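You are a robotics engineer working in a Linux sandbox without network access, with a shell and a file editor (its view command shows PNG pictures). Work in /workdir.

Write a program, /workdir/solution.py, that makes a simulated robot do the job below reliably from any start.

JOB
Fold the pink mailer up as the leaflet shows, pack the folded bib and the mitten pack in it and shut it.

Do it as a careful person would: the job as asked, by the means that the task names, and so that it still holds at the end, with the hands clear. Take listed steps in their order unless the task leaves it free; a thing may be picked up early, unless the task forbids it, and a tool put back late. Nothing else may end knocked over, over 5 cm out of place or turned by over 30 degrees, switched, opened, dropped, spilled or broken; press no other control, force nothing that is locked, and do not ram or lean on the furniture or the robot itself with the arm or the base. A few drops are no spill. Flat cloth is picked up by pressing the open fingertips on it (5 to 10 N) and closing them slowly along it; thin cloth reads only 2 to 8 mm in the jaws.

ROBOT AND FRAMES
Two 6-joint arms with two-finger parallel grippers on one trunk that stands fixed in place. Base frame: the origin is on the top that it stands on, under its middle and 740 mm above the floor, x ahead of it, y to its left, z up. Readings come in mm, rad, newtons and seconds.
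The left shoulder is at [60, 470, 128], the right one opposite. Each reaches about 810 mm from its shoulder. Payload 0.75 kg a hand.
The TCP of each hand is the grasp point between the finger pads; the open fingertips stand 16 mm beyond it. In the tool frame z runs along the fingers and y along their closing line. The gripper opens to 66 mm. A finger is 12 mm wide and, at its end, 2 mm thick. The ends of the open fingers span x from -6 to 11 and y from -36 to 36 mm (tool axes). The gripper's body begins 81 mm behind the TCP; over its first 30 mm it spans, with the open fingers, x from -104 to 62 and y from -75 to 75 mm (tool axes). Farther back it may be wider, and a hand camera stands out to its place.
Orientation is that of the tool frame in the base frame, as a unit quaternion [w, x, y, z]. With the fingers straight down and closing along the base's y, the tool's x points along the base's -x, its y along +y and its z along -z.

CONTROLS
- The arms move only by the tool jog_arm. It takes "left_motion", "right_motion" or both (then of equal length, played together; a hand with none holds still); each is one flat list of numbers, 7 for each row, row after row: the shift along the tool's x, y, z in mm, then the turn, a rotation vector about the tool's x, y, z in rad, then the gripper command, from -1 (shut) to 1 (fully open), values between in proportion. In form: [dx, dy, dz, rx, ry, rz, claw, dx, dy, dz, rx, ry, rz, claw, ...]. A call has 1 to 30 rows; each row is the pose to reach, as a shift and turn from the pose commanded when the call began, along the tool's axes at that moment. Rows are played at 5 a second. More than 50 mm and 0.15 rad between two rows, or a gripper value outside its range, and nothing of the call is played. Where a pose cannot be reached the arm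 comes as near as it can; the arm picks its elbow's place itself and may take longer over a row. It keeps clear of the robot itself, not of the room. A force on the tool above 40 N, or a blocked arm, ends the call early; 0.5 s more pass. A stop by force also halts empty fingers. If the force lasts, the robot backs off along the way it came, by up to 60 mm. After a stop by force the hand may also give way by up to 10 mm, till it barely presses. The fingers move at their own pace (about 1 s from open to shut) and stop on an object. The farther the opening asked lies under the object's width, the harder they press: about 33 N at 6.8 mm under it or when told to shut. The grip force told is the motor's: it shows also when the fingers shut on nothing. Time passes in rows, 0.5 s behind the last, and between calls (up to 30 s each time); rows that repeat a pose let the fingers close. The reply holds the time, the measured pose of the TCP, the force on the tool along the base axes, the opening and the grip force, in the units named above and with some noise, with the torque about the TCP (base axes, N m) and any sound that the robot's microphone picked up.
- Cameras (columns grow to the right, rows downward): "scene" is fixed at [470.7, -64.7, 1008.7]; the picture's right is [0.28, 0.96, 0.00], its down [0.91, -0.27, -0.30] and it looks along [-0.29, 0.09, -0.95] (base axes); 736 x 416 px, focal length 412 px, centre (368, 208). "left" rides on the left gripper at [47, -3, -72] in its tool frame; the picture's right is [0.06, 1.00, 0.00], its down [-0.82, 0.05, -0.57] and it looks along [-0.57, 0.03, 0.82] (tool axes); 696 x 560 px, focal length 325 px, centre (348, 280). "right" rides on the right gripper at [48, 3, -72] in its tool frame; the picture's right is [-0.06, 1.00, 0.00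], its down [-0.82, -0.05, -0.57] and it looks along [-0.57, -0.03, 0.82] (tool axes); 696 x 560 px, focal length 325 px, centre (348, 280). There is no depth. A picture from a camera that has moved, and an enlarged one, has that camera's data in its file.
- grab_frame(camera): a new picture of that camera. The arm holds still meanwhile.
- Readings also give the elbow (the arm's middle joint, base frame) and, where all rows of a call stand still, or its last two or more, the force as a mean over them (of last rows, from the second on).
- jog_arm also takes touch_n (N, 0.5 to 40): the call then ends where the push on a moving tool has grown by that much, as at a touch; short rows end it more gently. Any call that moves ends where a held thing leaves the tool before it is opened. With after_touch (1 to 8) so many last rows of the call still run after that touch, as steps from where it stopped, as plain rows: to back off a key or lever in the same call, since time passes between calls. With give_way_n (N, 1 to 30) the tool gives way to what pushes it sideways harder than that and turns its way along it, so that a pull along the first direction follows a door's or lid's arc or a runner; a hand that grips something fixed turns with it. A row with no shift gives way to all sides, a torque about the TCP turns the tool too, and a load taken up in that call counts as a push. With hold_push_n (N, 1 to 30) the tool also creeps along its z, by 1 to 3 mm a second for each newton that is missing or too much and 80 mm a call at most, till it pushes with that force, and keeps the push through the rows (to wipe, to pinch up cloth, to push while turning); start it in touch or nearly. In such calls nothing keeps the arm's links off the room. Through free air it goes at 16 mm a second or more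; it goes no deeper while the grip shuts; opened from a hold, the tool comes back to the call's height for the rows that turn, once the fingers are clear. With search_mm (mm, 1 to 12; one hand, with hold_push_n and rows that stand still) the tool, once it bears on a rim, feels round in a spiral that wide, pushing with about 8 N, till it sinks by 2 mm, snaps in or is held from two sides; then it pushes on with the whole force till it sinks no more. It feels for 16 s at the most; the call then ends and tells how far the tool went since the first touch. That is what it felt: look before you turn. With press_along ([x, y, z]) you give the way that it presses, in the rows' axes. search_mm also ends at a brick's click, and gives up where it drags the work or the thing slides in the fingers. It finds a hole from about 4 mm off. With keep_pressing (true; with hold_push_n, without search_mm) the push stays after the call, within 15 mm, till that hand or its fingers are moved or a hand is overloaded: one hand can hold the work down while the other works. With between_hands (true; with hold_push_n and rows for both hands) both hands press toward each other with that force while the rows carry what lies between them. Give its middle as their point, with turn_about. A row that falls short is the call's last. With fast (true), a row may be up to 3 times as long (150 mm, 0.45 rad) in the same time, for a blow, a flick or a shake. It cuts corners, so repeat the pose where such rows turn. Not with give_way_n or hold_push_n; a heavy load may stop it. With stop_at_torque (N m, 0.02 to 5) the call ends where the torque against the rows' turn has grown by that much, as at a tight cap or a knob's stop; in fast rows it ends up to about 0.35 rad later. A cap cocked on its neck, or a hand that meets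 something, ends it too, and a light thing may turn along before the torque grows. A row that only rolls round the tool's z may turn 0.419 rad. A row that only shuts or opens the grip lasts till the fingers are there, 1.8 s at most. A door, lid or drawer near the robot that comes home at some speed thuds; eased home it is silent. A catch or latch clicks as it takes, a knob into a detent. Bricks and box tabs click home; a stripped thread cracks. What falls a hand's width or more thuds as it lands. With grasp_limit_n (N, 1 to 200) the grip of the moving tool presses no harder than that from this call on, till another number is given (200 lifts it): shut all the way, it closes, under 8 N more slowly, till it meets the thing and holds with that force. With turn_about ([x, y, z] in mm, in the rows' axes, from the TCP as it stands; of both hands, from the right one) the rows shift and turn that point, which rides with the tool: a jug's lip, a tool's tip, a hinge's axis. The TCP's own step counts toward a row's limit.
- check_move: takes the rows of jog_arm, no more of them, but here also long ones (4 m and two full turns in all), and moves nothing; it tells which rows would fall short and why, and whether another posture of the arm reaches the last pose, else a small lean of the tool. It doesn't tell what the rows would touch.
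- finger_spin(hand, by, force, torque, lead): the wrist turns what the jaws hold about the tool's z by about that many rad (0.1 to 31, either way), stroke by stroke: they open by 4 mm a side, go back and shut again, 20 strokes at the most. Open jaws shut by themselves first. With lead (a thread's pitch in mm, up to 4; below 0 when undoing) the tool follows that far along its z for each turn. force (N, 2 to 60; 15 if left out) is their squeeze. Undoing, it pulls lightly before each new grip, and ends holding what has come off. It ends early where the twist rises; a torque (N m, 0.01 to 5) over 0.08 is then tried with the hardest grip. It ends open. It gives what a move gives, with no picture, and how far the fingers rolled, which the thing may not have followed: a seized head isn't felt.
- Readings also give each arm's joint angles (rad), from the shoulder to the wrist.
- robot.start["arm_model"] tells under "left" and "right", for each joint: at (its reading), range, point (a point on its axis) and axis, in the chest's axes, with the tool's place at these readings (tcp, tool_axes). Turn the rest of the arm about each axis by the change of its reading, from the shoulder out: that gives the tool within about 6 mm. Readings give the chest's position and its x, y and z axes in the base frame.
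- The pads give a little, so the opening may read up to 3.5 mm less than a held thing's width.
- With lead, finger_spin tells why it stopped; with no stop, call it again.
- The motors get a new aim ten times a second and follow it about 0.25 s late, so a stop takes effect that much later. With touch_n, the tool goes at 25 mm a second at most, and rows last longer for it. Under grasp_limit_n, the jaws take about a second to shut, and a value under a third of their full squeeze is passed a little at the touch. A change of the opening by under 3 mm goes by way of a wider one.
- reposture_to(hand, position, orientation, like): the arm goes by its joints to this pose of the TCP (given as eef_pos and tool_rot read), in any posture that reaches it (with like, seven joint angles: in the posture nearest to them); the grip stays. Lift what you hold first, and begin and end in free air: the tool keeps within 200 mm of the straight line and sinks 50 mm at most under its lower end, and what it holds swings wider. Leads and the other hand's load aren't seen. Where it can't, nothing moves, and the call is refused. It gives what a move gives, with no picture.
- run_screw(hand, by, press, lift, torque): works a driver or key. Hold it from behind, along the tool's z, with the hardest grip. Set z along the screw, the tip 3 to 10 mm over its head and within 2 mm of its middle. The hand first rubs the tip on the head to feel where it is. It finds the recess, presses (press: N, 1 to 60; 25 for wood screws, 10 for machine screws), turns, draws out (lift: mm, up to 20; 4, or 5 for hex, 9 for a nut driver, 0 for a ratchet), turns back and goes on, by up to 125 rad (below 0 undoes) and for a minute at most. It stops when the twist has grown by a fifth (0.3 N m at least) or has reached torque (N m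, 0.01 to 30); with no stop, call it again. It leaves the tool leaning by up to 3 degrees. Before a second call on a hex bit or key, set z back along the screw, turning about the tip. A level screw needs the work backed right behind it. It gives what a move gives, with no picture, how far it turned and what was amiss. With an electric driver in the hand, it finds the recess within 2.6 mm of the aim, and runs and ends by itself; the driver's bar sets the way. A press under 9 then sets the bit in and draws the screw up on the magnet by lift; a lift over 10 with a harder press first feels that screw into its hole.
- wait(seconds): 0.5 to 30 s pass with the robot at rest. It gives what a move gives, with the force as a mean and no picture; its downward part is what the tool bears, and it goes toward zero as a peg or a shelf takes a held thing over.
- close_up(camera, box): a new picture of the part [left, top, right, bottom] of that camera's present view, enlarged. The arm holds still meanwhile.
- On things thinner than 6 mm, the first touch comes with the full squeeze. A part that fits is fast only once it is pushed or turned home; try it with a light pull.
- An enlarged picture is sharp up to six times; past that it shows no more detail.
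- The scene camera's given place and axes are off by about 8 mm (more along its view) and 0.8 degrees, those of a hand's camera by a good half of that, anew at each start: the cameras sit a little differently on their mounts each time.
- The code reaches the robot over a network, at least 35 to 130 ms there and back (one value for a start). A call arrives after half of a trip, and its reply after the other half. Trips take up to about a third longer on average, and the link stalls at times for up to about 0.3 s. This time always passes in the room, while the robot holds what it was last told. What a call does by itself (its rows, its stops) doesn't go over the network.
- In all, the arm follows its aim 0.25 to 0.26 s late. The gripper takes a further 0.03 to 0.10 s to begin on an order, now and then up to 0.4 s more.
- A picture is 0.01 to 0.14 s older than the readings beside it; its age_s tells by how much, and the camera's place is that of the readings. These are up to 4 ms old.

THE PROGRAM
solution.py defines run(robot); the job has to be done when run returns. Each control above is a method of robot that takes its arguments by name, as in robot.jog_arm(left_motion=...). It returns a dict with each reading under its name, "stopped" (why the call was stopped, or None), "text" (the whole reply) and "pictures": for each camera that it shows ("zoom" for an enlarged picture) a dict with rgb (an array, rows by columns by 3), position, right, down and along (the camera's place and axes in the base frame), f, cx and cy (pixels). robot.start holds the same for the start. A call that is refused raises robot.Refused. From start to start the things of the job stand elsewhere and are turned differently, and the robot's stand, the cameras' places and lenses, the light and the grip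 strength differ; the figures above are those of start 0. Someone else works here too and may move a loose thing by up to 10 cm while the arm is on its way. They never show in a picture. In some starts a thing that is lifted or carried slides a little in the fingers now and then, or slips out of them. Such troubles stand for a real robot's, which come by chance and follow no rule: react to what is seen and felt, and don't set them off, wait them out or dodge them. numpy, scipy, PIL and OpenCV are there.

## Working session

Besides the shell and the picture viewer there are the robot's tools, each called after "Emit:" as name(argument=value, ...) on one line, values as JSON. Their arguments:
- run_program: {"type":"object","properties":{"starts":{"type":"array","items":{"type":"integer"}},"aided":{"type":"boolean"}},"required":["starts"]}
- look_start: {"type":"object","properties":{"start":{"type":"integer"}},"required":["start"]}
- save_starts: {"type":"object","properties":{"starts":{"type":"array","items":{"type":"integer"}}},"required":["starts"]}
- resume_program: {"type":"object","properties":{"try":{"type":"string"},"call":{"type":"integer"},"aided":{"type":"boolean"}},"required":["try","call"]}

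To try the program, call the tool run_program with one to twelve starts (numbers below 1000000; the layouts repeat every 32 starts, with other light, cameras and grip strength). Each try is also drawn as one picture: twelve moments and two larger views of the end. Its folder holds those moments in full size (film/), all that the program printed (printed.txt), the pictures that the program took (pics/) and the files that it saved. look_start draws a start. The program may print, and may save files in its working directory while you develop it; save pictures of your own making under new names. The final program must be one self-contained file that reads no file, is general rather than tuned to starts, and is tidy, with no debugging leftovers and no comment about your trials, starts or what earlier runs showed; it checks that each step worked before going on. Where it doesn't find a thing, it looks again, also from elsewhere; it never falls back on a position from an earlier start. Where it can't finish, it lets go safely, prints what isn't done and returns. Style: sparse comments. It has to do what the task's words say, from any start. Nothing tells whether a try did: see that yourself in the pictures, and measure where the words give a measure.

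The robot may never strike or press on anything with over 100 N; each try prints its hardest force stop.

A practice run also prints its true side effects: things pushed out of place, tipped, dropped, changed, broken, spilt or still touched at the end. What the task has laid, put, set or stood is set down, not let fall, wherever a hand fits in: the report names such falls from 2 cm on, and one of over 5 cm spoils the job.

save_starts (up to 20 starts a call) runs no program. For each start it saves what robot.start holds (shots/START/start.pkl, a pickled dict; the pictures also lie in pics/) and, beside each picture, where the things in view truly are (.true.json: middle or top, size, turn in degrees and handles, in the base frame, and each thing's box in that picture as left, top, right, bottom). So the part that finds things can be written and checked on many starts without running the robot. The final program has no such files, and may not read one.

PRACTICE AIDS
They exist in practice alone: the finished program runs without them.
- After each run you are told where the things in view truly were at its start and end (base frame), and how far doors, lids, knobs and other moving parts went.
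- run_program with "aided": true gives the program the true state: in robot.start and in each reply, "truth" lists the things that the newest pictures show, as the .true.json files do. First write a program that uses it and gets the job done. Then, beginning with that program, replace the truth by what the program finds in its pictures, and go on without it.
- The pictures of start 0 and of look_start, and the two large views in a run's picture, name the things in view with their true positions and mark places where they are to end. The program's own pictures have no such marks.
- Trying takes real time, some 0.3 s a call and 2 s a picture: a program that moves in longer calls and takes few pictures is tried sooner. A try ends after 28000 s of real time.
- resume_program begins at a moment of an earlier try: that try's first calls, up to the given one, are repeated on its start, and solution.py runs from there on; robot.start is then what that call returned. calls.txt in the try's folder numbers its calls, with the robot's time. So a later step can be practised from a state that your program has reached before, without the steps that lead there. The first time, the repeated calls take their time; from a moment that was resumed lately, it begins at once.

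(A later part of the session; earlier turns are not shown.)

Emit:
run_program(starts=[6], aided=true)

```text
start 6: the program ran to its end; ended at 7 s after 14 calls; force stops 0; side effects: none; picture: runs/003_start6/film.png
truly, at the start (base frame, mm): pink mailer middle [193.0, -96.0, 2.0], turned 124.0 degrees; pink mailer inside top [190.0, -98.0, 3.0], turned 124.0 degrees; mitten pack middle [155.0, 290.0, 9.0], turned 89.0 degrees; pink mailer front wall middle [263.0, -48.0, 2.0], turned to 0.0 degrees (shut 90.0, open 0.0); pink mailer right front ear middle [201.0, 42.0, 2.0], turned to -0.0 degrees (shut 90.0, open 0.0); pink mailer left front ear middle [324.0, -138.0, 2.0], turned to -0.0 degrees (shut 90.0, open 0.0); pink mailer right outer wall middle [125.0, 3.0, 2.0], turned to -0.0 degrees (shut 90.0, open 0.0); pink mailer left outer wall middle [261.0, -195.0, 2.0], turned to -0.0 degrees (shut 90.0, open 0.0); pink mailer right wall top middle [105.0, 32.0, 2.0], turned to 0.0 degrees (shut 90.0, open 0.0); pink mailer back wall middle [122.0, -144.0, 2.0], turned to -0.0 degrees (shut 90.0, open 0.0); pink mailer left wall top middle [281.0, -223.0, 2.0], turned to 0.0 degrees (shut 90.0, open 0.0); pink mailer right inner wall middle [86.0, 60.0, 2.0], turned to 0.0 degrees (shut 90.0, open 0.0); pink mailer right back ear middle [62.0, -54.0, 2.0], turned to 0.0 degrees (shut 90.0, open 0.0); pink mailer left inner wall middle [300.0, -252.0, 2.0], turned to 0.0 degrees (shut 90.0, open 0.0); pink mailer left back ear middle [185.0, -233.0, 2.0], turned to 0.0 degrees (shut 90.0, open 0.0); pink mailer lid middle [53.0, -192.0, 2.0], turned to -0.0 degrees (shut 90.0, open 0.0)
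truly, at the end (base frame, mm): pink mailer middle [193.0, -96.0, 2.0], turned 124.0 degrees; folded bib middle [203.0, -415.0, 9.0], turned 168.0 degrees; pink mailer inside top [190.0, -98.0, 3.0], turned 124.0 degrees; mitten pack middle [155.0, 290.0, 9.0], turned 89.0 degrees; pink mailer right front ear middle [201.0, 42.0, 2.0], turned to -0.0 degrees (shut 90.0, open 0.0); pink mailer right inner wall middle [86.0, 60.0, 2.0], turned to 0.0 degrees (shut 90.0, open 0.0); pink mailer right wall top middle [105.0, 32.0, 2.0], turned to 0.0 degrees (shut 90.0, open 0.0); pink mailer right outer wall middle [125.0, 3.0, 2.0], turned to -0.0 degrees (shut 90.0, open 0.0); pink mailer front wall middle [263.0, -48.0, 2.0], turned to 0.0 degrees (shut 90.0, open 0.0); pink mailer right back ear middle [62.0, -54.0, 2.0], turned to 0.0 degrees (shut 90.0, open 0.0); pink mailer left front ear middle [324.0, -138.0, 2.0], turned to -0.0 degrees (shut 90.0, open 0.0); pink mailer back wall middle [122.0, -144.0, 2.0], turned to -0.0 degrees (shut 90.0, open 0.0); pink mailer left inner wall middle [300.0, -252.0, 2.0], turned to 0.0 degrees (shut 90.0, open 0.0); pink mailer left outer wall middle [261.0, -195.0, 2.0], turned to -0.0 degrees (shut 90.0, open 0.0); pink mailer left wall top middle [281.0, -223.0, 2.0], turned to 0.0 degrees (shut 90.0, open 0.0); pink mailer right lid wing middle [-4.0, -109.0, 2.0], turned to 0.0 degrees (shut 90.0, open 0.0)
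truly, parts that move: pink mailer front wall turns from 90 (shut) to 0 (open) degrees: 0 at the start, 0 to 0 on the way, 0 at the end; pink mailer right front ear turns from 90 (shut) to 0 (open) degrees: -0 at the start, -0 to -0 on the way, -0 at the end; pink mailer left front ear turns from 90 (shut) to 0 (open) degrees: -0 at the start, -0 to -0 on the way, -0 at the end; pink mailer right outer wall turns from 90 (shut) to 0 (open) degrees: -0 at the start, -0 to -0 on the way, -0 at the end; pink mailer left outer wall turns from 90 (shut) to 0 (open) degrees: -0 at the start, -0 to -0 on the way, -0 at the end; pink mailer right wall top turns from 90 (shut) to 0 (open) degrees: 0 at the start, 0 to 0 on the way, 0 at the end; pink mailer back wall turns from 90 (shut) to 0 (open) degrees: -0 at the start, -0 to -0 on the way, -0 at the end; pink mailer left wall top turns from 90 (shut) to 0 (open) degrees: 0 at the start, 0 to 0 on the way, 0 at the end
0, 18.0], 'yaw': 89.0, 'tilt': 0, 'foot_top_z': [0.0, 18.0]}, {'name': 'pink mailer right front ear', 'centre': [201.0, 42.0, 2.0], 'handles': [[187.0, 54.0, 2.0]], 'moves': 'turns', 'axis': [0.82, 0.57, 0.0], 'pivot': [216.0, 23.0, 2.0], 'now': -0.0, 'shut_open': [90.0, 0.0]}, {'name': 'pink mailer right inner wall', 'centre': [86.0, 60.0, 2.0], 'handles': [[73.0, 79.0, 2.0]], 'moves': 'turns', 'axis': [0.82, 0.57, 0.0], 'pivot': [104.0, 35.0, 2.0], 'now': 0.0, 'shut_open': [90.0, 0.0]}, {'name': 'pink mailer right wall top', 'centre': [105.0, 32.0, 2.0], 'moves': 'turns', 'axis': [0.82, 0.57, 0.0], 'pivot': [107.0, 29.0, 2.0], 'now': 0.0, 'shut_open': [90.0, 0.0]}, {'name': 'pink mailer right outer wall', 'centre': [125.0, 3.0, 2.0], 'moves': 'turns', 'axis': [0.82, 0.57, 0.0], 'pivot': [143.0, -23.0, 2.0],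 'now': -0.0, 'shut_open': [90.0, 0.0]}, {'name': 'pink mailer front wall', 'centre': [263.0, -48.0, 2.0], 'moves': 'turns', 'axis': [0.57, -0.82, 0.0], 'pivot': [238.0, -65.0, 2.0], 'now': 0.0, 'shut_open': [90.0, 0.0]}, {'name': 'pink mailer right back ear', 'centre': [62.0, -54.0, 2.0], 'handles': [[55.0, -36.0, 2.0]], 'moves': 'turns', 'axis': [0.82, 0.57, 0.0], 'pivot': [74.0, -75.0, 2.0], 'now': 0.0, 'shut_open': [90.0, 0.0]}, {'name': 'pink mailer left front ear', 'centre': [324.0, -138.0, 2.0], 'handles': [[331.0, -155.0, 2.0]], 'moves': 'turns', 'axis': [-0.82, -0.57, 0.0], 'pivot': [312.0, -117.0, 2.0], 'now': -0.0, 'shut_open': [90.0, 0.0]}, {'name': 'pink mailer back wall', 'centre': [122.0, -144.0, 2.0], 'moves': 'turns', 'axis': [-0.57, 0.82, 0.0], 'pivot': [148.0, -126.0, 2.0], 'now': -0.0, 'shut_open': [90.0, 0.0]}, {'name': 'pink mailer left inner wall', 'centre': [300.0, -252.0, 2.0], 'handles': [[313.0, -271.0, 2.0]], 'moves': 'turns', 'axis': [-0.82, -0.57, 0.0], 'pivot': [282.0, -226.0, 2.0], 'now': 0.0, 'shut_open': [90.0, 0.0]}, {'name': 'pink mailer left outer wall', 'centre': [261.0, -195.0, 2.0], 'moves': 'turns', 'axis': [-0.82, -0.57, 0.0], 'pivot': [243.0, -169.0, 2.0], 'now': -0.0, 'shut_open': [90.0, 0.0]}, {'name': 'pink mailer left wall top', 'centre': [281.0, -223.0, 2.0], 'moves': 'turns', 'axis': [-0.82, -0.57, 0.0], 'pivot': [279.0, -221.0, 2.0], 'now': 0.0, 'shut_open': [90.0, 0.0]}, {'name': 'pink mailer right lid wing', 'centre': [-4.0, -109.0, 2.0], 'handles': [[-25.0, -96.0, 2.0]], 'moves': 'turns', 'axis': [0.82, 0.57, 0.0], 'pivot': [11.0, -127.0, 2.0], 'now': 0.0, 'shut_open': [90.0, 0.0]}], 'pictures': {}}
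```

```bash
cd /workdir; ls -R runs/003_start6; cat runs/003_start6/calls.txt; cut -c1-900 runs/003_start6/printed.txt
```

```text
runs/003_start6:
calls.txt
film
film.png
pics
printed.txt
solution.py

runs/003_start6/film:
00_0s.png
01_0s.png
02_0s.png
03_5s.png
04_5s.png
05_5s.png
06_5s.png
07_5s.png
08_5s.png
09_7s.png
10_7s.png
11_7s.png

runs/003_start6/pics:
000_left.json
000_left.png
000_right.json
000_right.png
000_scene.json
000_scene.png
001_zoom.json
001_zoom.png
002_zoom.json
002_zoom.png
003_zoom.json
003_zoom.png
004_zoom.json
004_zoom.png
005_zoom.json
005_zoom.png
006_zoom.json
006_zoom.png
007_zoom.json
007_zoom.png
008_zoom.json
008_zoom.png
009_zoom.json
009_zoom.png
011_left.json
011_left.png
012_scene.json
012_scene.png
1 0.1 s close_up
2 0.3 s close_up
3 0.5 s close_up
4 0.6 s close_up
5 0.8 s close_up
6 0.9 s close_up
7 1.1 s close_up
8 1.2 s close_up
9 1.4 s close_up
10 4.6 s reposture_to
11 4.8 s grab_frame
12 5.0 s grab_frame
13 7.2 s jog_arm
14 7.3 s check_move
['Refused', '__class__', '__delattr__', '__dict__', '__dir__', '__doc__', '__eq__', '__firstlineno__', '__format__', '__ge__', '__getattr__', '__getattribute__', '__getstate__', '__gt__', '__hash__', '__init__', '__init_subclass__', '__le__', '__lt__', '__module__', '__ne__', '__new__', '__reduce__', '__reduce_ex__', '__repr__', '__setattr__', '__sizeof__', '__static_attributes__', '__str__', '__subclasshook__', '__weakref__', '_answer', '_n', 'start']
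[{'name': 'pink mailer', 'centre': [193.0, -96.0, 2.0], 'size': [176.0, 108.0, 3.0], 'yaw': 124.0, 'tilt': 0, 'foot_top_z': [0.0, 3.0]}, {'name': 'pink mailer inside', 'top': [190.0, -98.0, 3.0], 'size': [132.0, 81.0], 'yaw': 124.0}, {'name': 'mitten pack', 'centre': [155.0, 290.0, 9.0], 'size': [85.0, 50.0, 18.0], 'yaw': 89.0, 'tilt': 0, 'foot_top_z': [0.0, 18.0]}, {'name': 'pink mailer front wall', 'centre': [263.0, -48.0, 2.0], 'moves': 'turns', 'axis': [0.57, -0.82, 0.0], 'pivot': [238.0, -65.0, 2.0], 'now': 0.0, 'shut_open': [90.0, 0.0]}, {'name': 'pink mailer right front ear', 'centre': [201.0, 42.0, 2.0], 'handles': [[187.0, 54.0, 2.0]], 'moves': 'turns', 'axis': [0.82, 0.57, 0.0], 'pivot': [216.0, 23.0, 2.0], 'now': -0.0, 'shut_open': [90.0, 0.0]}, {'name': 'pink mailer left front ear', 'centre': [324.0, -138.0, 2.0], 'handles': [[331.0, -155.0, 2.0]], 'moves': 'turns', 'axis': [
1.98 times; it has an f, cx and cy of its own
clock: 4.6
left_eef_pos: [247.3, 199.1, 114.2]
left_tool_rot: [-0.517, -0.465, 0.617, -0.368]
left_wrist_force: [3.4, -2.2, -2.4]
left_torque: [-0.01, 0.11, -0.09]
left_grip_width: 66.0
left_gripper_force: 0.1
left_joint angles: [0.33, 0.176, 0.0, 2.443, 1.492, 1.393, 0.557]
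left_elbow: [167.6, 434.3, 410.5]
right_eef_pos: [376.5, -440.6, 307.0]
right_tool_rot: [-0.01, -0.001, 1.0, -0.002]
right_wrist_force: [-1.2, -0.7, -0.6]
right_torque: [-0.01, -0.02, -0.01]
right_grip_width: 66.0
right_gripper_force: 0.0
right_joint angles: [0.093, -0.094, 0.0, 1.415, -0.002, 1.841, 0.091]
right_elbow: [91.4, -467.2, 433.5]
chest position: [0.1, -0.1, 127.9]
chest axes: [[1.0, 0.0, 0.0], [0.0, 1.0, 0.0], [0.0, 0.0, 1.0]]
clock: 7.2
left_eef_pos: [247.3, 199.2, 114.2]
left_tool_rot: [-0.517, -0.466, 0.617, -0.368]
left_wrist_force: [2.3, -1.7, -2.2]
left_mean force: [3.3, -1.54, -2.66]
left_torque: [-0.02, 0.11, -0.13]
left_grip_width: 66.0
left_gripper_force: 0.0
left_joint angles: [0.328, 0.175, 0.0, 2.445, 1.494, 1.391, 0.557]
left_elbow: [167.6, 434.3, 410.5]
right_eef_pos: [375.3, -440.9, 335.6]
right_tool_rot: [-0.011, -0.001, 1.0, -0.001]
right_wrist_force: [-4.6, 0.3, -5.1]
right_mean force: [-4.94, -0.25, -4.64]
right_torque: [-0.08, -0.1, -0.05]
right_grip_width: 0.0
right_gripper_force: 18.1
right_joint angles: [0.093, -0.066, 0.0, 1.281, 0.0, 1.948, 0.091]
right_elbow: [98.1, -465.0, 431.3]
right joints allow a turn about the tool's z of: [2.967, -3.142]
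chest position: [0.1, -0.1, 127.9]
chest axes: [[1.0, 0.0, 0.0], [0.0, 1.0, 0.0], [0.0, 0.0, 1.0]]
dict_keys(['stopped', 'text', 'clock', 'left_eef_pos', 'left_tool_rot', 'left_wrist_force', 'left_mean force', 'left_torque', 'left_grip_width', 'left_gripper_force', 'left_joint angles', 'left_elbow', 'right_eef_pos', 'right_tool_rot', 'right_wrist_force', 'right_mean force', 'right_torque', 'right_grip_width', 'right_gripper_force', 'right_joint angles', 'right_elbow', "right joints allow a turn about the tool's z of", 'chest position', 'chest axes', 'truth', 'pictures'])
{'stopped': None, 'text': 'right hand would fall short: row 2 (row 2: joint 5 at its end (1 is at the shoulder); short by 843.0 mm and 0.0 rad; no clear posture reaches the last pose from here)', 'right hand would fall short': 'row 2 (row 2: joint 5 at its end (1 is at the shoulder); short by 843.0 mm and 0.0 rad; no clear posture reaches the last pose from here)', 'truth': [{'name': 'pink mailer', 'centre': [193.0, -96.0, 2.0], 'size': [176.0, 108.0, 3.0], 'yaw': 124.0, 'tilt': 0, 'foot_top_z': [0.0, 3.0]}, {'name': 'folded bib', 'centre': [203.0, -415.0, 9.0], 'size': [100.0, 52.0, 18.0], 'yaw': 168.0, 'tilt': 0, 'foot_top_z': [0.0, 18.0]}, {'name': 'pink mailer inside', 'top': [190.0, -98.0, 3.0], 'size': [132.0, 81.0], 'yaw': 124.0}, {'name': 'mitten pack', 'centre': [155.0, 290.0, 9.0], 'size': [85.0, 50.0, 18.0], 'yaw': 89.0, 'tilt': 0, 'foot_top_z': [0.0, 18.0]}, {'name': 'pink ma
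```

View /workdir/runs/003_start6/film.png

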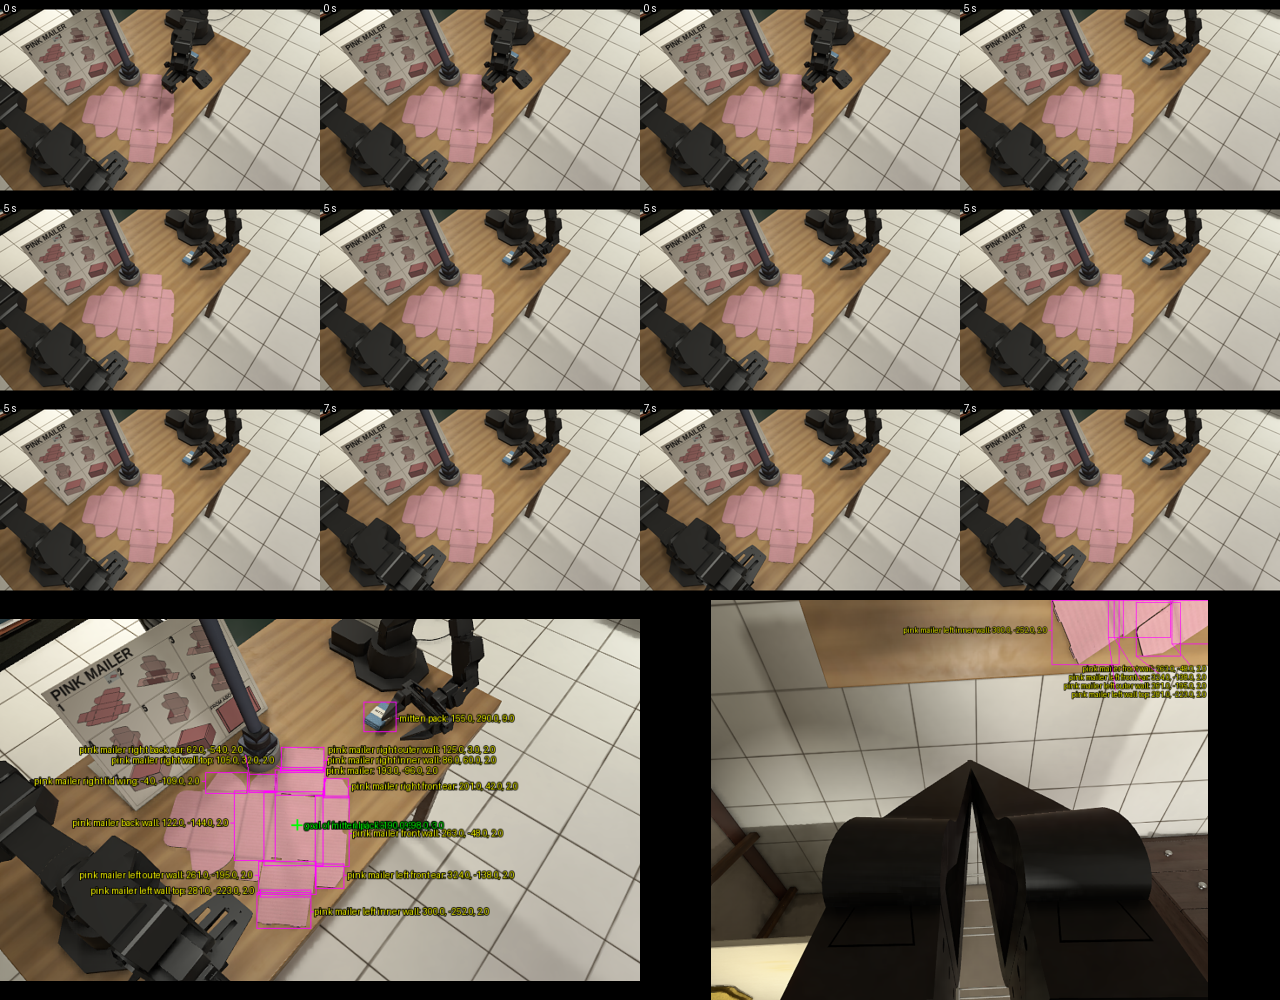

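View /workdir/runs/003_start6/pics/001_zoom.png

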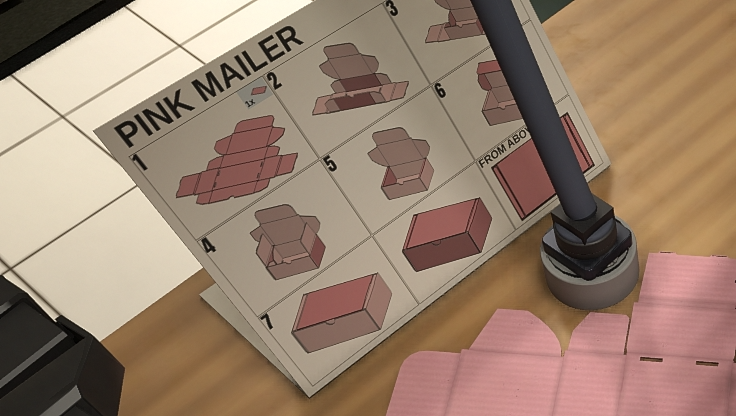

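View /workdir/runs/003_start6/pics/003_zoom.png

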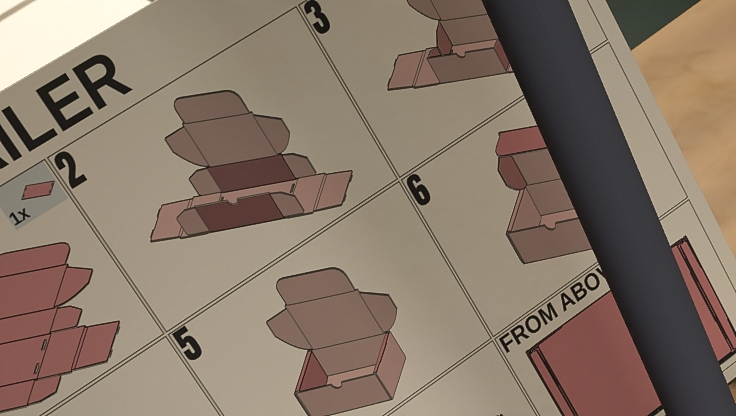

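View /workdir/runs/003_start6/pics/008_zoom.png

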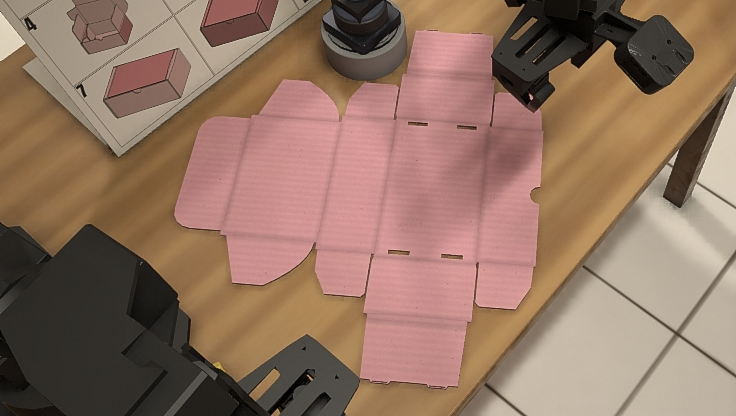

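View /workdir/runs/003_start6/pics/011_left.png

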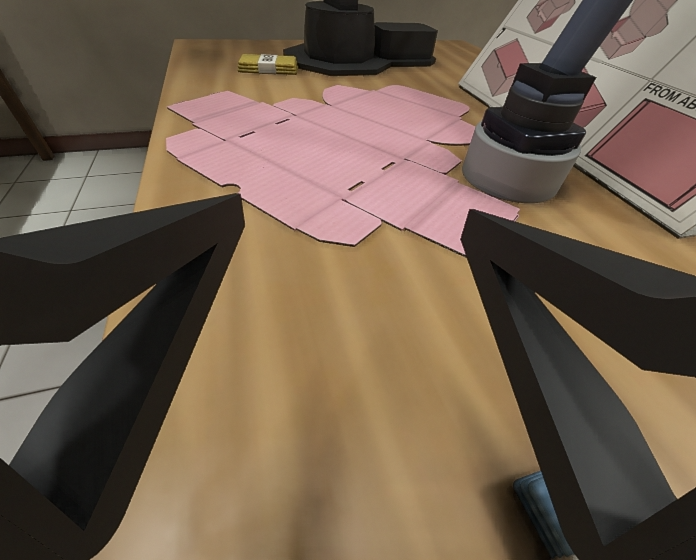

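```bash
cd /workdir; cat > solution.py <<'E'
import numpy as np, pickle
from scipy.spatial.transform import Rotation as Rot
def q2R(q): return Rot.from_quat([q[1],q[2],q[3],q[0]]).as_matrix()
def R2q(R):
    x,y,z,w=Rot.from_matrix(R).as_quat(); return [w,x,y,z]
def frame(z,x):
    z=np.array(z,float); z/=np.linalg.norm(z); x=np.array(x,float); x-=z*(x@z); x/=np.linalg.norm(x)
    return np.c_[x,np.cross(z,x),z]
def run(robot):
    for h,p in (('left',[250,420,250]),('right',[250,-420,250])):
        r=robot.reposture_to(hand=h,position=p,orientation=R2q(frame([0,0,-1],[-1,0,0])))
    robot.grab_frame(camera='scene')
    for x in (200,300,400):
        for y in (130,190,250,310):
            robot.close_up(camera='scene',box=[x-20,y,x+110,y+74])
    try:
        r=robot.reposture_to(hand='right',position=[20,-170,250],orientation=R2q(frame([-1,0.15,0.0],[0,0,1])))
        print(r['text'])
        robot.grab_frame(camera='right')
        robot.close_up(camera='right',box=[200,0,550,280])
    except robot.Refused as e: print(e)
    try:
        r=robot.reposture_to(hand='left',position=[20,170,250],orientation=R2q(frame([-1,-0.15,0.0],[0,0,1])))
        print(r['text'])
        robot.grab_frame(camera='left')
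        robot.close_up(camera='left',box=[150,0,500,280])
    except robot.Refused as e: print(e)
    robot.grab_frame(camera='scene')
E
```

```text
(no output)
```

Emit:
run_program(starts=[10])

```text
start 10: the program ran to its end; ended at 11 s after 22 calls; force stops 0; side effects: none; picture: runs/004_start10/film.png
truly, at the start (base frame, mm): pink mailer middle [240.0, -73.0, 2.0], turned 95.0 degrees; folded bib middle [122.0, -329.0, 9.0], turned 80.0 degrees; pink mailer inside top [236.0, -73.0, 3.0], turned 95.0 degrees; mitten pack middle [44.0, 333.0, 9.0], turned -168.0 degrees; pink mailer right front ear middle [313.0, 43.0, 2.0], turned to -0.0 degrees (shut 90.0, open 0.0); pink mailer front wall middle [324.0, -65.0, 2.0], turned to 0.0 degrees (shut 90.0, open 0.0); pink mailer right outer wall middle [228.0, 47.0, 2.0], turned to -0.0 degrees (shut 90.0, open 0.0); pink mailer right wall top middle [225.0, 81.0, 2.0], turned to 0.0 degrees (shut 90.0, open 0.0); pink mailer right inner wall middle [222.0, 115.0, 2.0], turned to 0.0 degrees (shut 90.0, open 0.0); pink mailer left front ear middle [334.0, -173.0, 2.0], turned to -0.0 degrees (shut 90.0, open 0.0); pink mailer left outer wall middle [251.0, -192.0, 2.0], turned to -0.0 degrees (shut 90.0, open 0.0); pink mailer left wall top middle [254.0, -227.0, 2.0], turned to 0.0 degrees (shut 90.0, open 0.0); pink mailer left inner wall middle [257.0, -261.0, 2.0], turned to 0.0 degrees (shut 90.0, open 0.0); pink mailer right back ear middle [146.0, 27.0, 2.0], turned to 0.0 degrees (shut 90.0, open 0.0); pink mailer left back ear middle [166.0, -189.0, 2.0], turned to 0.0 degrees (shut 90.0, open 0.0); pink mailer back wall middle [154.0, -81.0, 2.0], turned to -0.0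 degrees (shut 90.0, open 0.0)
truly, at the end (base frame, mm): pink mailer middle [240.0, -73.0, 2.0], turned 95.0 degrees; folded bib middle [122.0, -329.0, 9.0], turned 80.0 degrees; pink mailer inside top [236.0, -73.0, 3.0], turned 95.0 degrees; mitten pack middle [44.0, 333.0, 9.0], turned -168.0 degrees; pink mailer left lid wing middle [80.0, -189.0, 2.0], turned to 0.0 degrees (shut 90.0, open 0.0); pink mailer tuck flap middle [-9.0, -96.0, 2.0], turned to -0.0 degrees (shut 90.0, open 0.0); pink mailer lid middle [71.0, -89.0, 2.0], turned to -0.0 degrees (shut 90.0, open 0.0); pink mailer left back ear middle [166.0, -189.0, 2.0], turned to 0.0 degrees (shut 90.0, open 0.0); pink mailer right lid wing middle [61.0, 11.0, 2.0], turned to 0.0 degrees (shut 90.0, open 0.0); pink mailer back wall middle [154.0, -81.0, 2.0], turned to -0.0 degrees (shut 90.0, open 0.0); pink mailer right back ear middle [146.0, 27.0, 2.0], turned to 0.0 degrees (shut 90.0, open 0.0); box leaflet middle [-202.0, 11.0, 133.0], turned 92.0 degrees; pink mailer right inner wall middle [222.0, 115.0, 2.0], turned to 0.0 degrees (shut 90.0, open 0.0); pink mailer right wall top middle [225.0, 81.0, 2.0], turned to 0.0 degrees (shut 90.0, open 0.0); pink mailer left outer wall middle [251.0, -192.0, 2.0], turned to -0.0 degrees (shut 90.0, open 0.0); pink mailer right outer wall middle [228.0, 47.0, 2.0], turned to -0.0 degrees (shut 90.0, open 0.0)
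truly, parts that move: pink mailer right front ear turns from 90 (shut) to 0 (open) degrees: -0 at the start, -0 to -0 on the way, -0 at the end; pink mailer front wall turns from 90 (shut) to 0 (open) degrees: 0 at the start, 0 to 0 on the way, 0 at the end; pink mailer right outer wall turns from 90 (shut) to 0 (open) degrees: -0 at the start, -0 to -0 on the way, -0 at the end; pink mailer right wall top turns from 90 (shut) to 0 (open) degrees: 0 at the start, 0 to 0 on the way, 0 at the end; pink mailer right inner wall turns from 90 (shut) to 0 (open) degrees: 0 at the start, 0 to 0 on the way, 0 at the end; pink mailer left front ear turns from 90 (shut) to 0 (open) degrees: -0 at the start, -0 to -0 on the way, -0 at the end; pink mailer left outer wall turns from 90 (shut) to 0 (open) degrees: -0 at the start, -0 to -0 on the way, -0 at the end; pink mailer left wall top turns from 90 (shut) to 0 (open) degrees: 0 at the start, 0 to 0 on the way, 0 at the end
clock: 7.9
left_eef_pos: [250.2, 419.0, 247.0]
left_tool_rot: [-0.006, 0.003, 1.0, 0.003]
left_wrist_force: [2.8, -1.8, 1.8]
left_torque: [0.04, 0.06, 0.06]
left_grip_width: 66.2
left_gripper_force: 0.1
left_joint angles: [0.264, -0.525, 0.0, 1.998, -0.002, 1.682, 0.258]
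left_elbow: [-36.4, 498.4, 417.1]
right_eef_pos: [22.1, -169.9, 247.1]
right_tool_rot: [-0.701, 0.054, 0.709, 0.053]
right_wrist_force: [0.6, 0.7, 2.0]
right_torque: [0.0, -0.15, 0.02]
right_grip_width: 66.1
right_gripper_force: 0.0
right_joint angles: [1.037, 0.037, 0.0, 2.162, 1.33, 1.871, 0.902]
right_elbow: [97.0, -411.7, 425.5]
chest position: [0.0, 0.1, 128.1]
chest axes: [[1.0, 0.0, 0.0], [0.0, 1.0, 0.0], [0.0, 0.0, 1.0]]
clock: 10.5
left_eef_pos: [22.6, 169.4, 246.8]
left_tool_rot: [-0.699, -0.053, 0.711, -0.054]
left_wrist_force: [0.5, -0.4, 1.0]
left_torque: [-0.01, -0.12, 0.04]
left_grip_width: 66.2
left_gripper_force: 0.1
left_joint angles: [1.037, 0.038, 0.0, 2.159, 1.326, 1.869, 0.902]
left_elbow: [97.6, 408.5, 425.9]
right_eef_pos: [21.8, -170.0, 246.6]
right_tool_rot: [-0.703, 0.055, 0.707, 0.052]
right_wrist_force: [0.3, 0.0, 0.5]
right_torque: [0.03, -0.1, -0.01]
right_grip_width: 66.1
right_gripper_force: 0.1
right_joint angles: [1.037, 0.038, 0.0, 2.166, 1.333, 1.871, 0.904]
right_elbow: [95.3, -412.5, 426.0]
chest position: [0.0, 0.1, 128.1]
chest axes: [[1.0, 0.0, 0.0], [0.0, 1.0, 0.0], [0.0, 0.0, 1.0]]
```

```bash
cd /workdir; ls runs/004_start10/pics; python3 -c "
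from PIL import Image
import glob
f=sorted(glob.glob('runs/004_start10/pics/*.png'))
W=Image.new('RGB',(1400,1130))
for i,n in enumerate(['017_right','018_zoom','020_left','021_zoom']):
    im=Image.open(f'runs/004_start10/pics/{n}.png'); print(im.size); W.paste(im,((i%2)*700,(i//2)*565))
W.save('/tmp/a.png')
"
```

```text
000_left.json
000_left.png
000_right.json
000_right.png
000_scene.json
000_scene.png
003_scene.json
003_scene.png
004_zoom.json
004_zoom.png
005_zoom.json
005_zoom.png
006_zoom.json
006_zoom.png
007_zoom.json
007_zoom.png
008_zoom.json
008_zoom.png
009_zoom.json
009_zoom.png
010_zoom.json
010_zoom.png
011_zoom.json
011_zoom.png
012_zoom.json
012_zoom.png
013_zoom.json
013_zoom.png
014_zoom.json
014_zoom.png
015_zoom.json
015_zoom.png
017_right.json
017_right.png
018_zoom.json
018_zoom.png
021_left.json
021_left.png
022_zoom.json
022_zoom.png
023_scene.json
023_scene.png
(696, 560)
(696, 560)Traceback (most recent call last):
  File "<string>", line 7, in <module>
    im=Image.open(f'runs/004_start10/pics/{n}.png'); print(im.size); W.paste(im,((i%2)*700,(i//2)*565))
    fp = builtins.open(filename, "rb")
FileNotFoundError: [Errno 2] No such file or directory: 'runs/004_start10/pics/020_left.png'
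```

View /tmp/a.png

```text
The path /tmp/a.png does not exist. Please provide a valid path.
```

```bash
cd /workdir; python3 -c "
from PIL import Image
W=Image.new('RGB',(1400,1130))
for i,n in enumerate(['017_right','018_zoom','021_left','022_zoom']):
    im=Image.open(f'runs/004_start10/pics/{n}.png'); W.paste(im,((i%2)*700,(i//2)*565))
W.save('/tmp/a.png')
"
```

```text
(no output)
```

View /tmp/a.png

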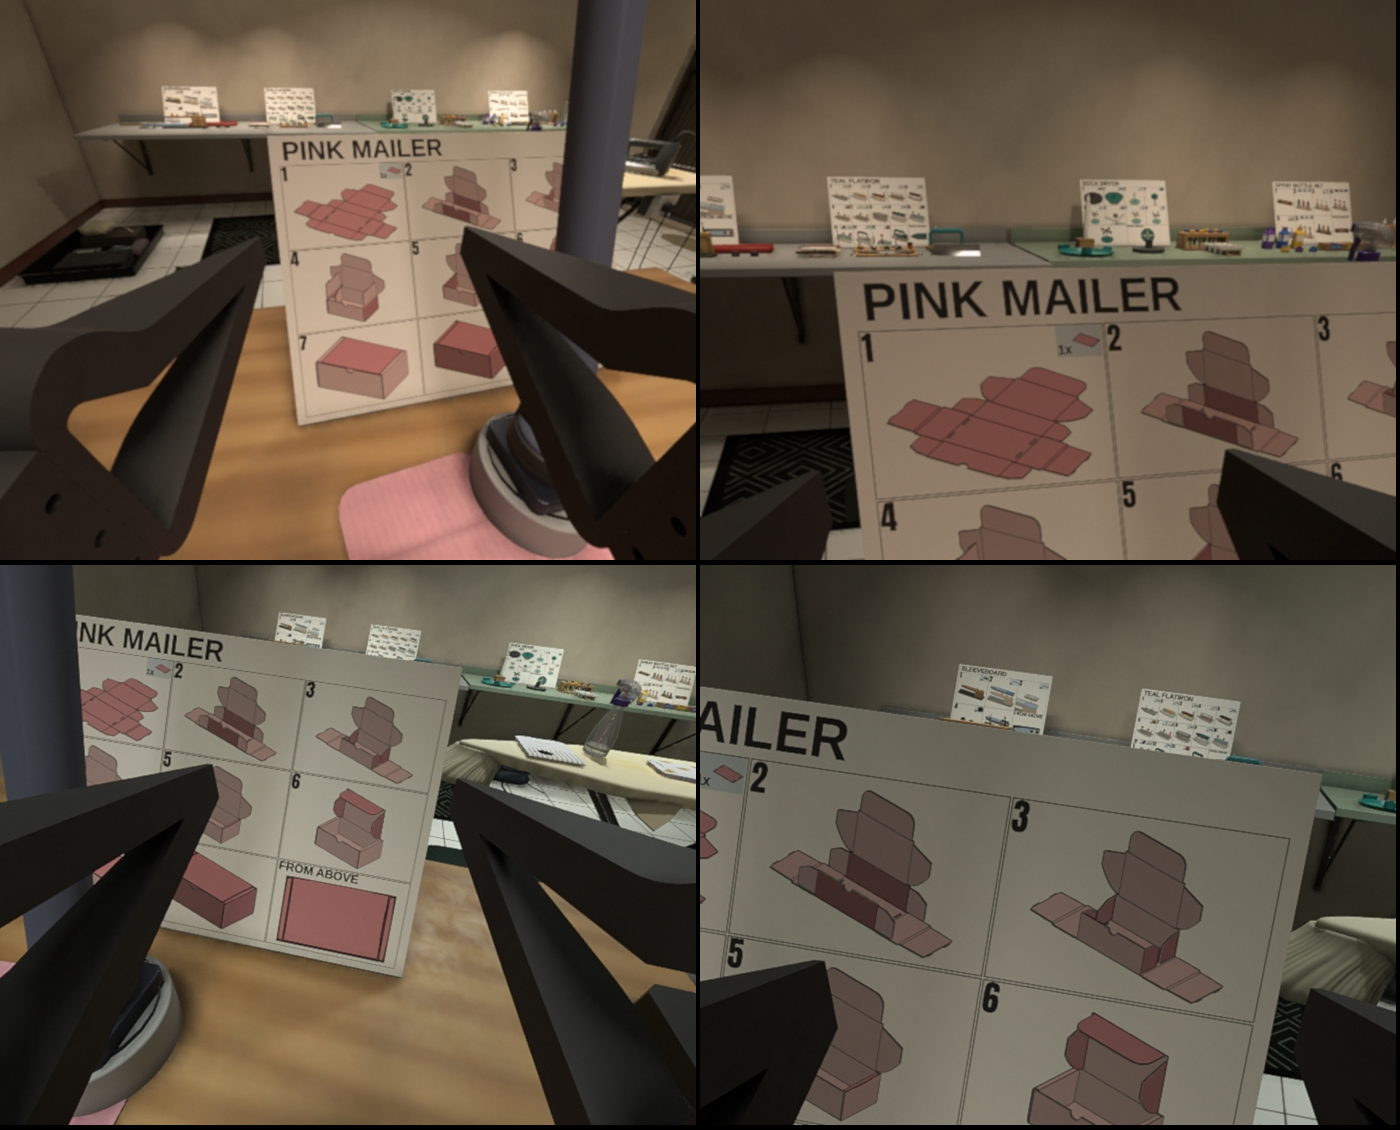

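```bash
cd /workdir; mkdir -p dev; cat > dev/ortho.py <<'E'
import numpy as np, json, cv2, glob, sys
from PIL import Image
def load(p):
    c=json.load(open(p[:-4]+'.json')); c['rgb']=np.array(Image.open(p).convert('RGB')); return c
def proj(c,P):
    d=P-np.array(c['position']); z=d@np.array(c['along'])
    return c['cx']+c['f']*(d@np.array(c['right']))/z, c['cy']+c['f']*(d@np.array(c['down']))/z
if __name__=='__main__':
    cen=np.array([240,-73.]); a=np.radians(95-90)
    ex=np.array([np.cos(a),np.sin(a)]); ey=np.array([-ex[1],ex[0]])
    S=3
    X,Y=np.meshgrid(np.arange(-300,140,1/S),np.arange(240,-240,-1/S))
    P=np.dstack([cen[0]+X*ex[0]+Y*ey[0],cen[1]+X*ex[1]+Y*ey[1],X*0+3])
    out=np.zeros(X.shape+(3,),np.uint8)
    for p in ['runs/004_start10/pics/003_scene.png']+sorted(glob.glob('runs/004_start10/pics/0*_zoom.png'))[:12]:
        c=load(p); u,v=proj(c,P); h,w=c['rgb'].shape[:2]
        m=(u>1)&(u<w-2)&(v>1)&(v<h-2)
        im=cv2.remap(c['rgb'],(u-.5).astype('f4'),(v-.5).astype('f4'),cv2.INTER_LINEAR)
        out[m]=im[m]
    np.save('/tmp/ortho.npy',out)
    o=np.clip(out*1.5,0,255).astype('u1')
    for x in range(-300,140,20):
        cv2.line(o,((x+300)*S,0),((x+300)*S,12),(255,255,0)); cv2.putText(o,str(x),((x+300)*S,26),0,.4,(255,255,0))
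    for y in range(-240,240,20):
        cv2.line(o,(0,(240-y)*S),(12,(240-y)*S),(255,255,0)); cv2.putText(o,str(y),(14,(240-y)*S),0,.4,(255,255,0))
    Image.fromarray(o).save('/tmp/a.png')
E
python3 dev/ortho.py
```

```text
(no output)
```

View /tmp/a.png

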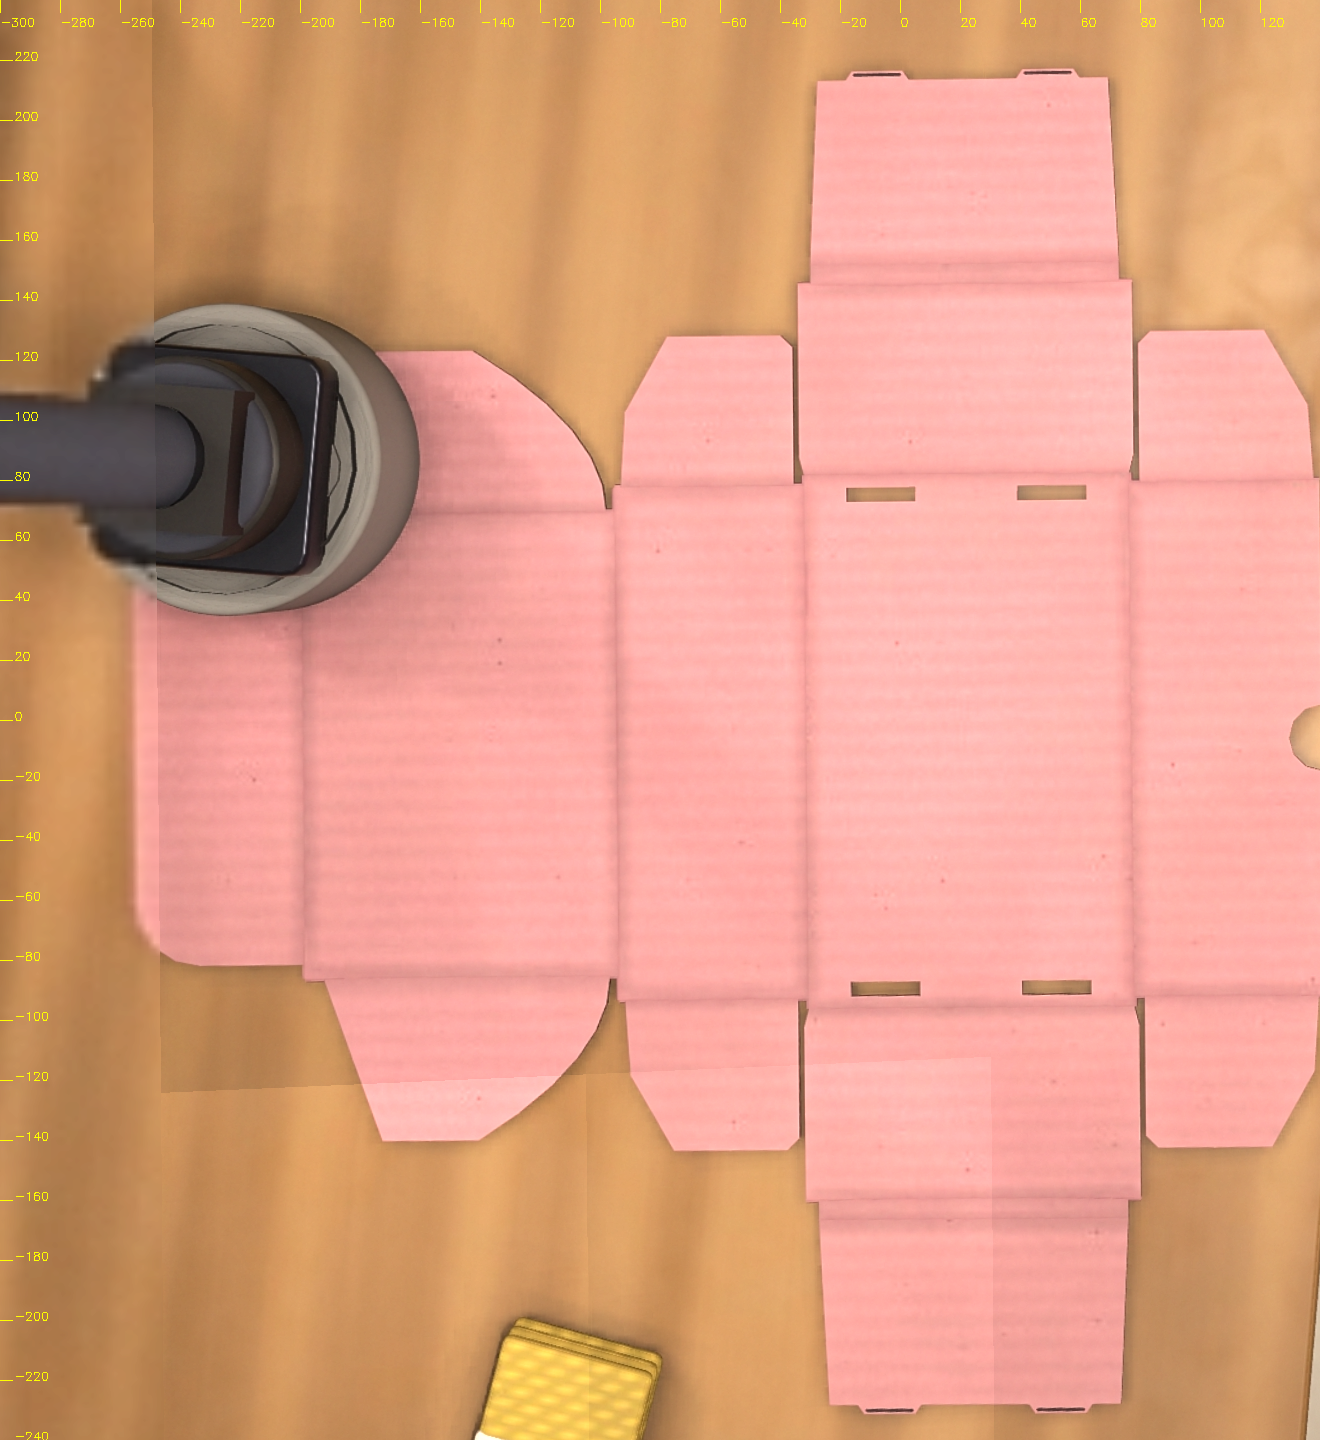

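```bash
cd /workdir; python3 - <<'E'
import json,numpy as np,collections,pickle,cv2
D=collections.defaultdict(list)
for s in range(32):
    T={}
    for c in ('scene','left','right'):
        for t in json.load(open(f'shots/{s}/pics/000_{c}.true.json'))['things']: T[t['name']]=t
    m=T['pink mailer']; a=np.radians(m['yaw']-90); R=np.array([[np.cos(a),np.sin(a),0],[-np.sin(a),np.cos(a),0],[0,0,1]])
    c=np.array(m['centre']);c[2]=0
    for n,t in T.items():
        if 'pivot' in t:
            D[n].append(np.r_[R@(np.array(t['pivot'])-c),R@(np.array(t['centre'])-c),R@(np.array(t.get('handles',[c])[0])-c),R@t['axis'],t['shut_open']])
np.set_printoptions(precision=1,suppress=True,linewidth=200)
for n,v in sorted(D.items()): print(n[12:].ljust(18),len(v),np.mean(v,0))
E
cat > dev/lib.py <<'E'
import numpy as np
import cv2
from scipy.spatial.transform import Rotation as Rot
np.set_printoptions(precision=1,suppress=True,linewidth=200)
def q2R(q): return Rot.from_quat([q[1],q[2],q[3],q[0]]).as_matrix()
def R2q(R):
    x,y,z,w=Rot.from_matrix(R).as_quat(); return [float(w),float(x),float(y),float(z)]
def unit(v):
    v=np.array(v,float); return v/np.linalg.norm(v)
def frame(z,x):
    z=unit(z); x=np.array(x,float); x=unit(x-z*(x@z))
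    return np.c_[x,np.cross(z,x),z]
def rot(ax,deg): return Rot.from_rotvec(unit(ax)*np.radians(deg)).as_matrix()
def rv(R): return Rot.from_matrix(R).as_rotvec()
DOWN=frame([0,0,-1],[-1,0,0])
class Rig:
    def __init__(s,robot):
        s.robot=robot; s.last=robot.start; s.truth={}
        s.note(robot.start)
        s.cmd={h:s.meas(h) for h in('left','right')}
        s.grip={h:s.last[h+'_grip_width']/33-1 if s.last[h+'_grip_width']<64 else 1. for h in('left','right')}
    def note(s,r):
        if 'left_eef_pos' in r: s.last=r
        for t in r.get('truth') or []: s.truth[t['name'].replace('pink mailer ','')]=t
        s.seen=[t['name'].replace('pink mailer ','') for t in r.get('truth') or []]
        return r
    def meas(s,h): return np.array(s.last[h+'_eef_pos'],float),q2R(s.last[h+'_tool_rot'])
    def force(s,h): return np.array(s.last.get(h+'_mean force',s.last[h+'_wrist_force']),float)
    def repose(s,h,p,R,**k):
        s.note(s.robot.reposture_to(hand=h,position=[float(v) for v in p],orientation=R2q(R),**k)); s.cmd[h]=(np.array(p,float),R)
    def pic(s,c): return s.note(s.robot.grab_frame(camera=c))['pictures'][c]
    def zoom(s,c,box): return s.note(s.robot.close_up(camera=c,box=[int(v) for v in box]))['pictures']['zoom']
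    def move(s,left=None,right=None,step=30,turn=0.13,hold=0,**k):
        W={h:w for h,w in(('left',left),('right',right)) if w is not None}
        n=max(len(w) for w in W.values()); rows={h:[] for h in W}
        cur={h:(*s.cmd[h],s.grip[h]) for h in W}
        for i in range(n):
            nxt={}
            for h,w in W.items():
                t=w[min(i,len(w)-1)]; t=tuple(t)+(None,)*(3-len(t))
                nxt[h]=tuple(c if v is None else (np.array(v,float) if j==0 else v) for j,(c,v) in enumerate(zip(cur[h],t)))
            m=max(max(np.linalg.norm(nxt[h][0]-cur[h][0])/step,np.linalg.norm(rv(cur[h][1].T@nxt[h][1]))/turn) for h in W)
            m=max(1,int(np.ceil(m-1e-6)))
            for h in W:
                (p0,R0,g0),(p1,R1,g1)=cur[h],nxt[h]; w=rv(R0.T@R1)
                rows[h]+=[(p0+(p1-p0)*j/m,R0@Rot.from_rotvec(w*j/m).as_matrix(),g1) for j in range(1,m+1)]
            cur=nxt
        for h in W: rows[h]+=[rows[h][-1]]*hold
        N=len(next(iter(rows.values())))
        for a in range(0,N,30):
            arg={}
            for h in W:
                p0,R0=s.cmd[h]
                arg[h+'_motion']=[float(v) for p,R,g in rows[h][a:a+30] for v in(*(R0.T@(p-p0)),*rv(R0.T@R),g)]
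            r=s.note(s.robot.jog_arm(**arg,**k))
            for h in W:
                p,R,g=rows[h][a:a+30][-1]; s.cmd[h]=(p,R); s.grip[h]=g
            if r['stopped']:
                print('STOP',r['stopped'])
                for h in W: s.cmd[h]=s.meas(h)
                break
        extra=[l for l in r['text'].split('\n') if not any(l.startswith(x) for x in('clock','left_','right_','chest','left joints','right joints'))]
        if extra: print('   TXT',extra)
        return r
    def show(s,tag,*hs):
        o=f"[{s.last['clock']}] {tag}"
        for h in hs:
            p,R=s.meas(h); o+=f" {h[0]}: p{p} e{p-s.cmd[h][0]} a{np.degrees(rv(R@s.cmd[h][1].T))} F{s.force(h)} w{s.last[h+'_grip_width']}"
        print(o)
    def angles(s):
        m=s.truth['pink mailer']
        print('   box',m['centre'],m['yaw'],m['tilt'],{''.join(w[0] for w in n.split())+('' if n in s.seen else '?'):t['now'] for n,t in s.truth.items() if abs(t.get('now',0))>0.4})
    def box(s):
        m=s.truth['pink mailer']; return np.array([*m['centre'][:2],0.]),rot([0,0,1],m['yaw']-90)
E
cat > dev/mk.sh <<'E'
#!/bin/sh
cat /workdir/dev/lib.py "$@" > /workdir/solution.py
E
chmod +x dev/mk.sh
cat > dev/e1.py <<'E'
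def proj(c,P):
    d=np.array(P)-c['position']; z=d@c['along']
    return np.array([c['cx']+c['f']*(d@c['right'])/z, c['cy']+c['f']*(d@c['down'])/z])
def run(robot):
    g=Rig(robot); sc=robot.start['pictures']['scene']
    g.repose('right',[250,-420,250],DOWN)
    p=np.array([330,0,300.]); v=unit(sc['position']-p); z=unit(np.cross(v,[1,0,0])); z*=-np.sign(z[1])
    R=frame(z,v)
    g.repose('left',p,R)
    for RR in (R,R@rot([0,0,1],90)):
        for c in (1,-1):
            g.move(left=[(p,RR,c)],hold=6); g.show('x','left'); print(g.last['left_tool_rot'])
            u=proj(sc,p-z*70); g.zoom('scene',[u[0]-110,u[1]-80,u[0]+110,u[1]+80])
            u=proj(sc,p-z*25); g.zoom('scene',[u[0]-60,u[1]-34,u[0]+60,u[1]+34])
    g.repose('left',[250,420,250],DOWN)
E
dev/mk.sh dev/e1.py
```

```text
back wall          32 [-54.1   0.    2.  -85.7  -0.    2.    0.    0.    0.   -0.    1.    0.   90.    0. ]
front wall         32 [53.9  0.   2.  85.1 -0.1  2.   0.   0.   0.   0.  -1.   0.  90.   0. ]
left back ear      29 [ -86.3  -85.     2.   -84.2 -108.7    2.   -80.2 -127.     2.    -1.    -0.     0.    90.     0. ]
left front ear     32 [  86.2  -84.8    2.    84.  -108.7    2.    80.1 -126.8    2.    -1.    -0.     0.    90.     0. ]
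left inner wall    31 [  -0.  -158.1    2.    -0.1 -189.1    2.    -0.1 -212.4    2.    -1.    -0.     0.    90.     0. ]
left lid wing      10 [-168.1  -76.9    2.  -169.8 -100.     2.  -180.4 -122.8    2.    -1.     0.     0.    90.     0. ]
left outer wall    32 [  -0.1  -88.3    2.     0.  -119.9    2.     0.     0.     0.    -1.    -0.     0.    90.     0. ]
left wall top      31 [  -0.  -151.3    2.    -0.  -154.9    2.     0.     0.     0.    -1.    -0.     0.    90.     0. ]
lid                7 [-116.7   -0.     2.  -169.4    0.     2.     0.     0.     0.     0.     1.     0.    90.     0. ]
right back ear     22 [-86.4  84.9   2.  -84.2 108.7   2.  -80.5 126.8   2.    1.    0.    0.   90.    0. ]
right front ear    32 [ 86.2  84.9   2.   84.  108.8   2.   80.2 126.8   2.    1.    0.    0.   90.    0. ]
right inner wall   30 [ -0.  158.1   2.   -0.1 189.1   2.   -0.2 212.4   2.    1.    0.    0.   90.    0. ]
right lid wing     5 [-167.5   77.6    2.  -169.4  100.8    2.  -179.8  123.9    2.     1.    -0.     0.    90.     0. ]
right outer wall   32 [ -0.1  88.3   2.    0.  120.    2.    0.    0.    0.    1.    0.    0.   90.    0. ]
right wall top     31 [ -0.2 151.2   2.   -0.1 154.8   2.    0.    0.    0.    1.    0.    0.   90.    0. ]
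```

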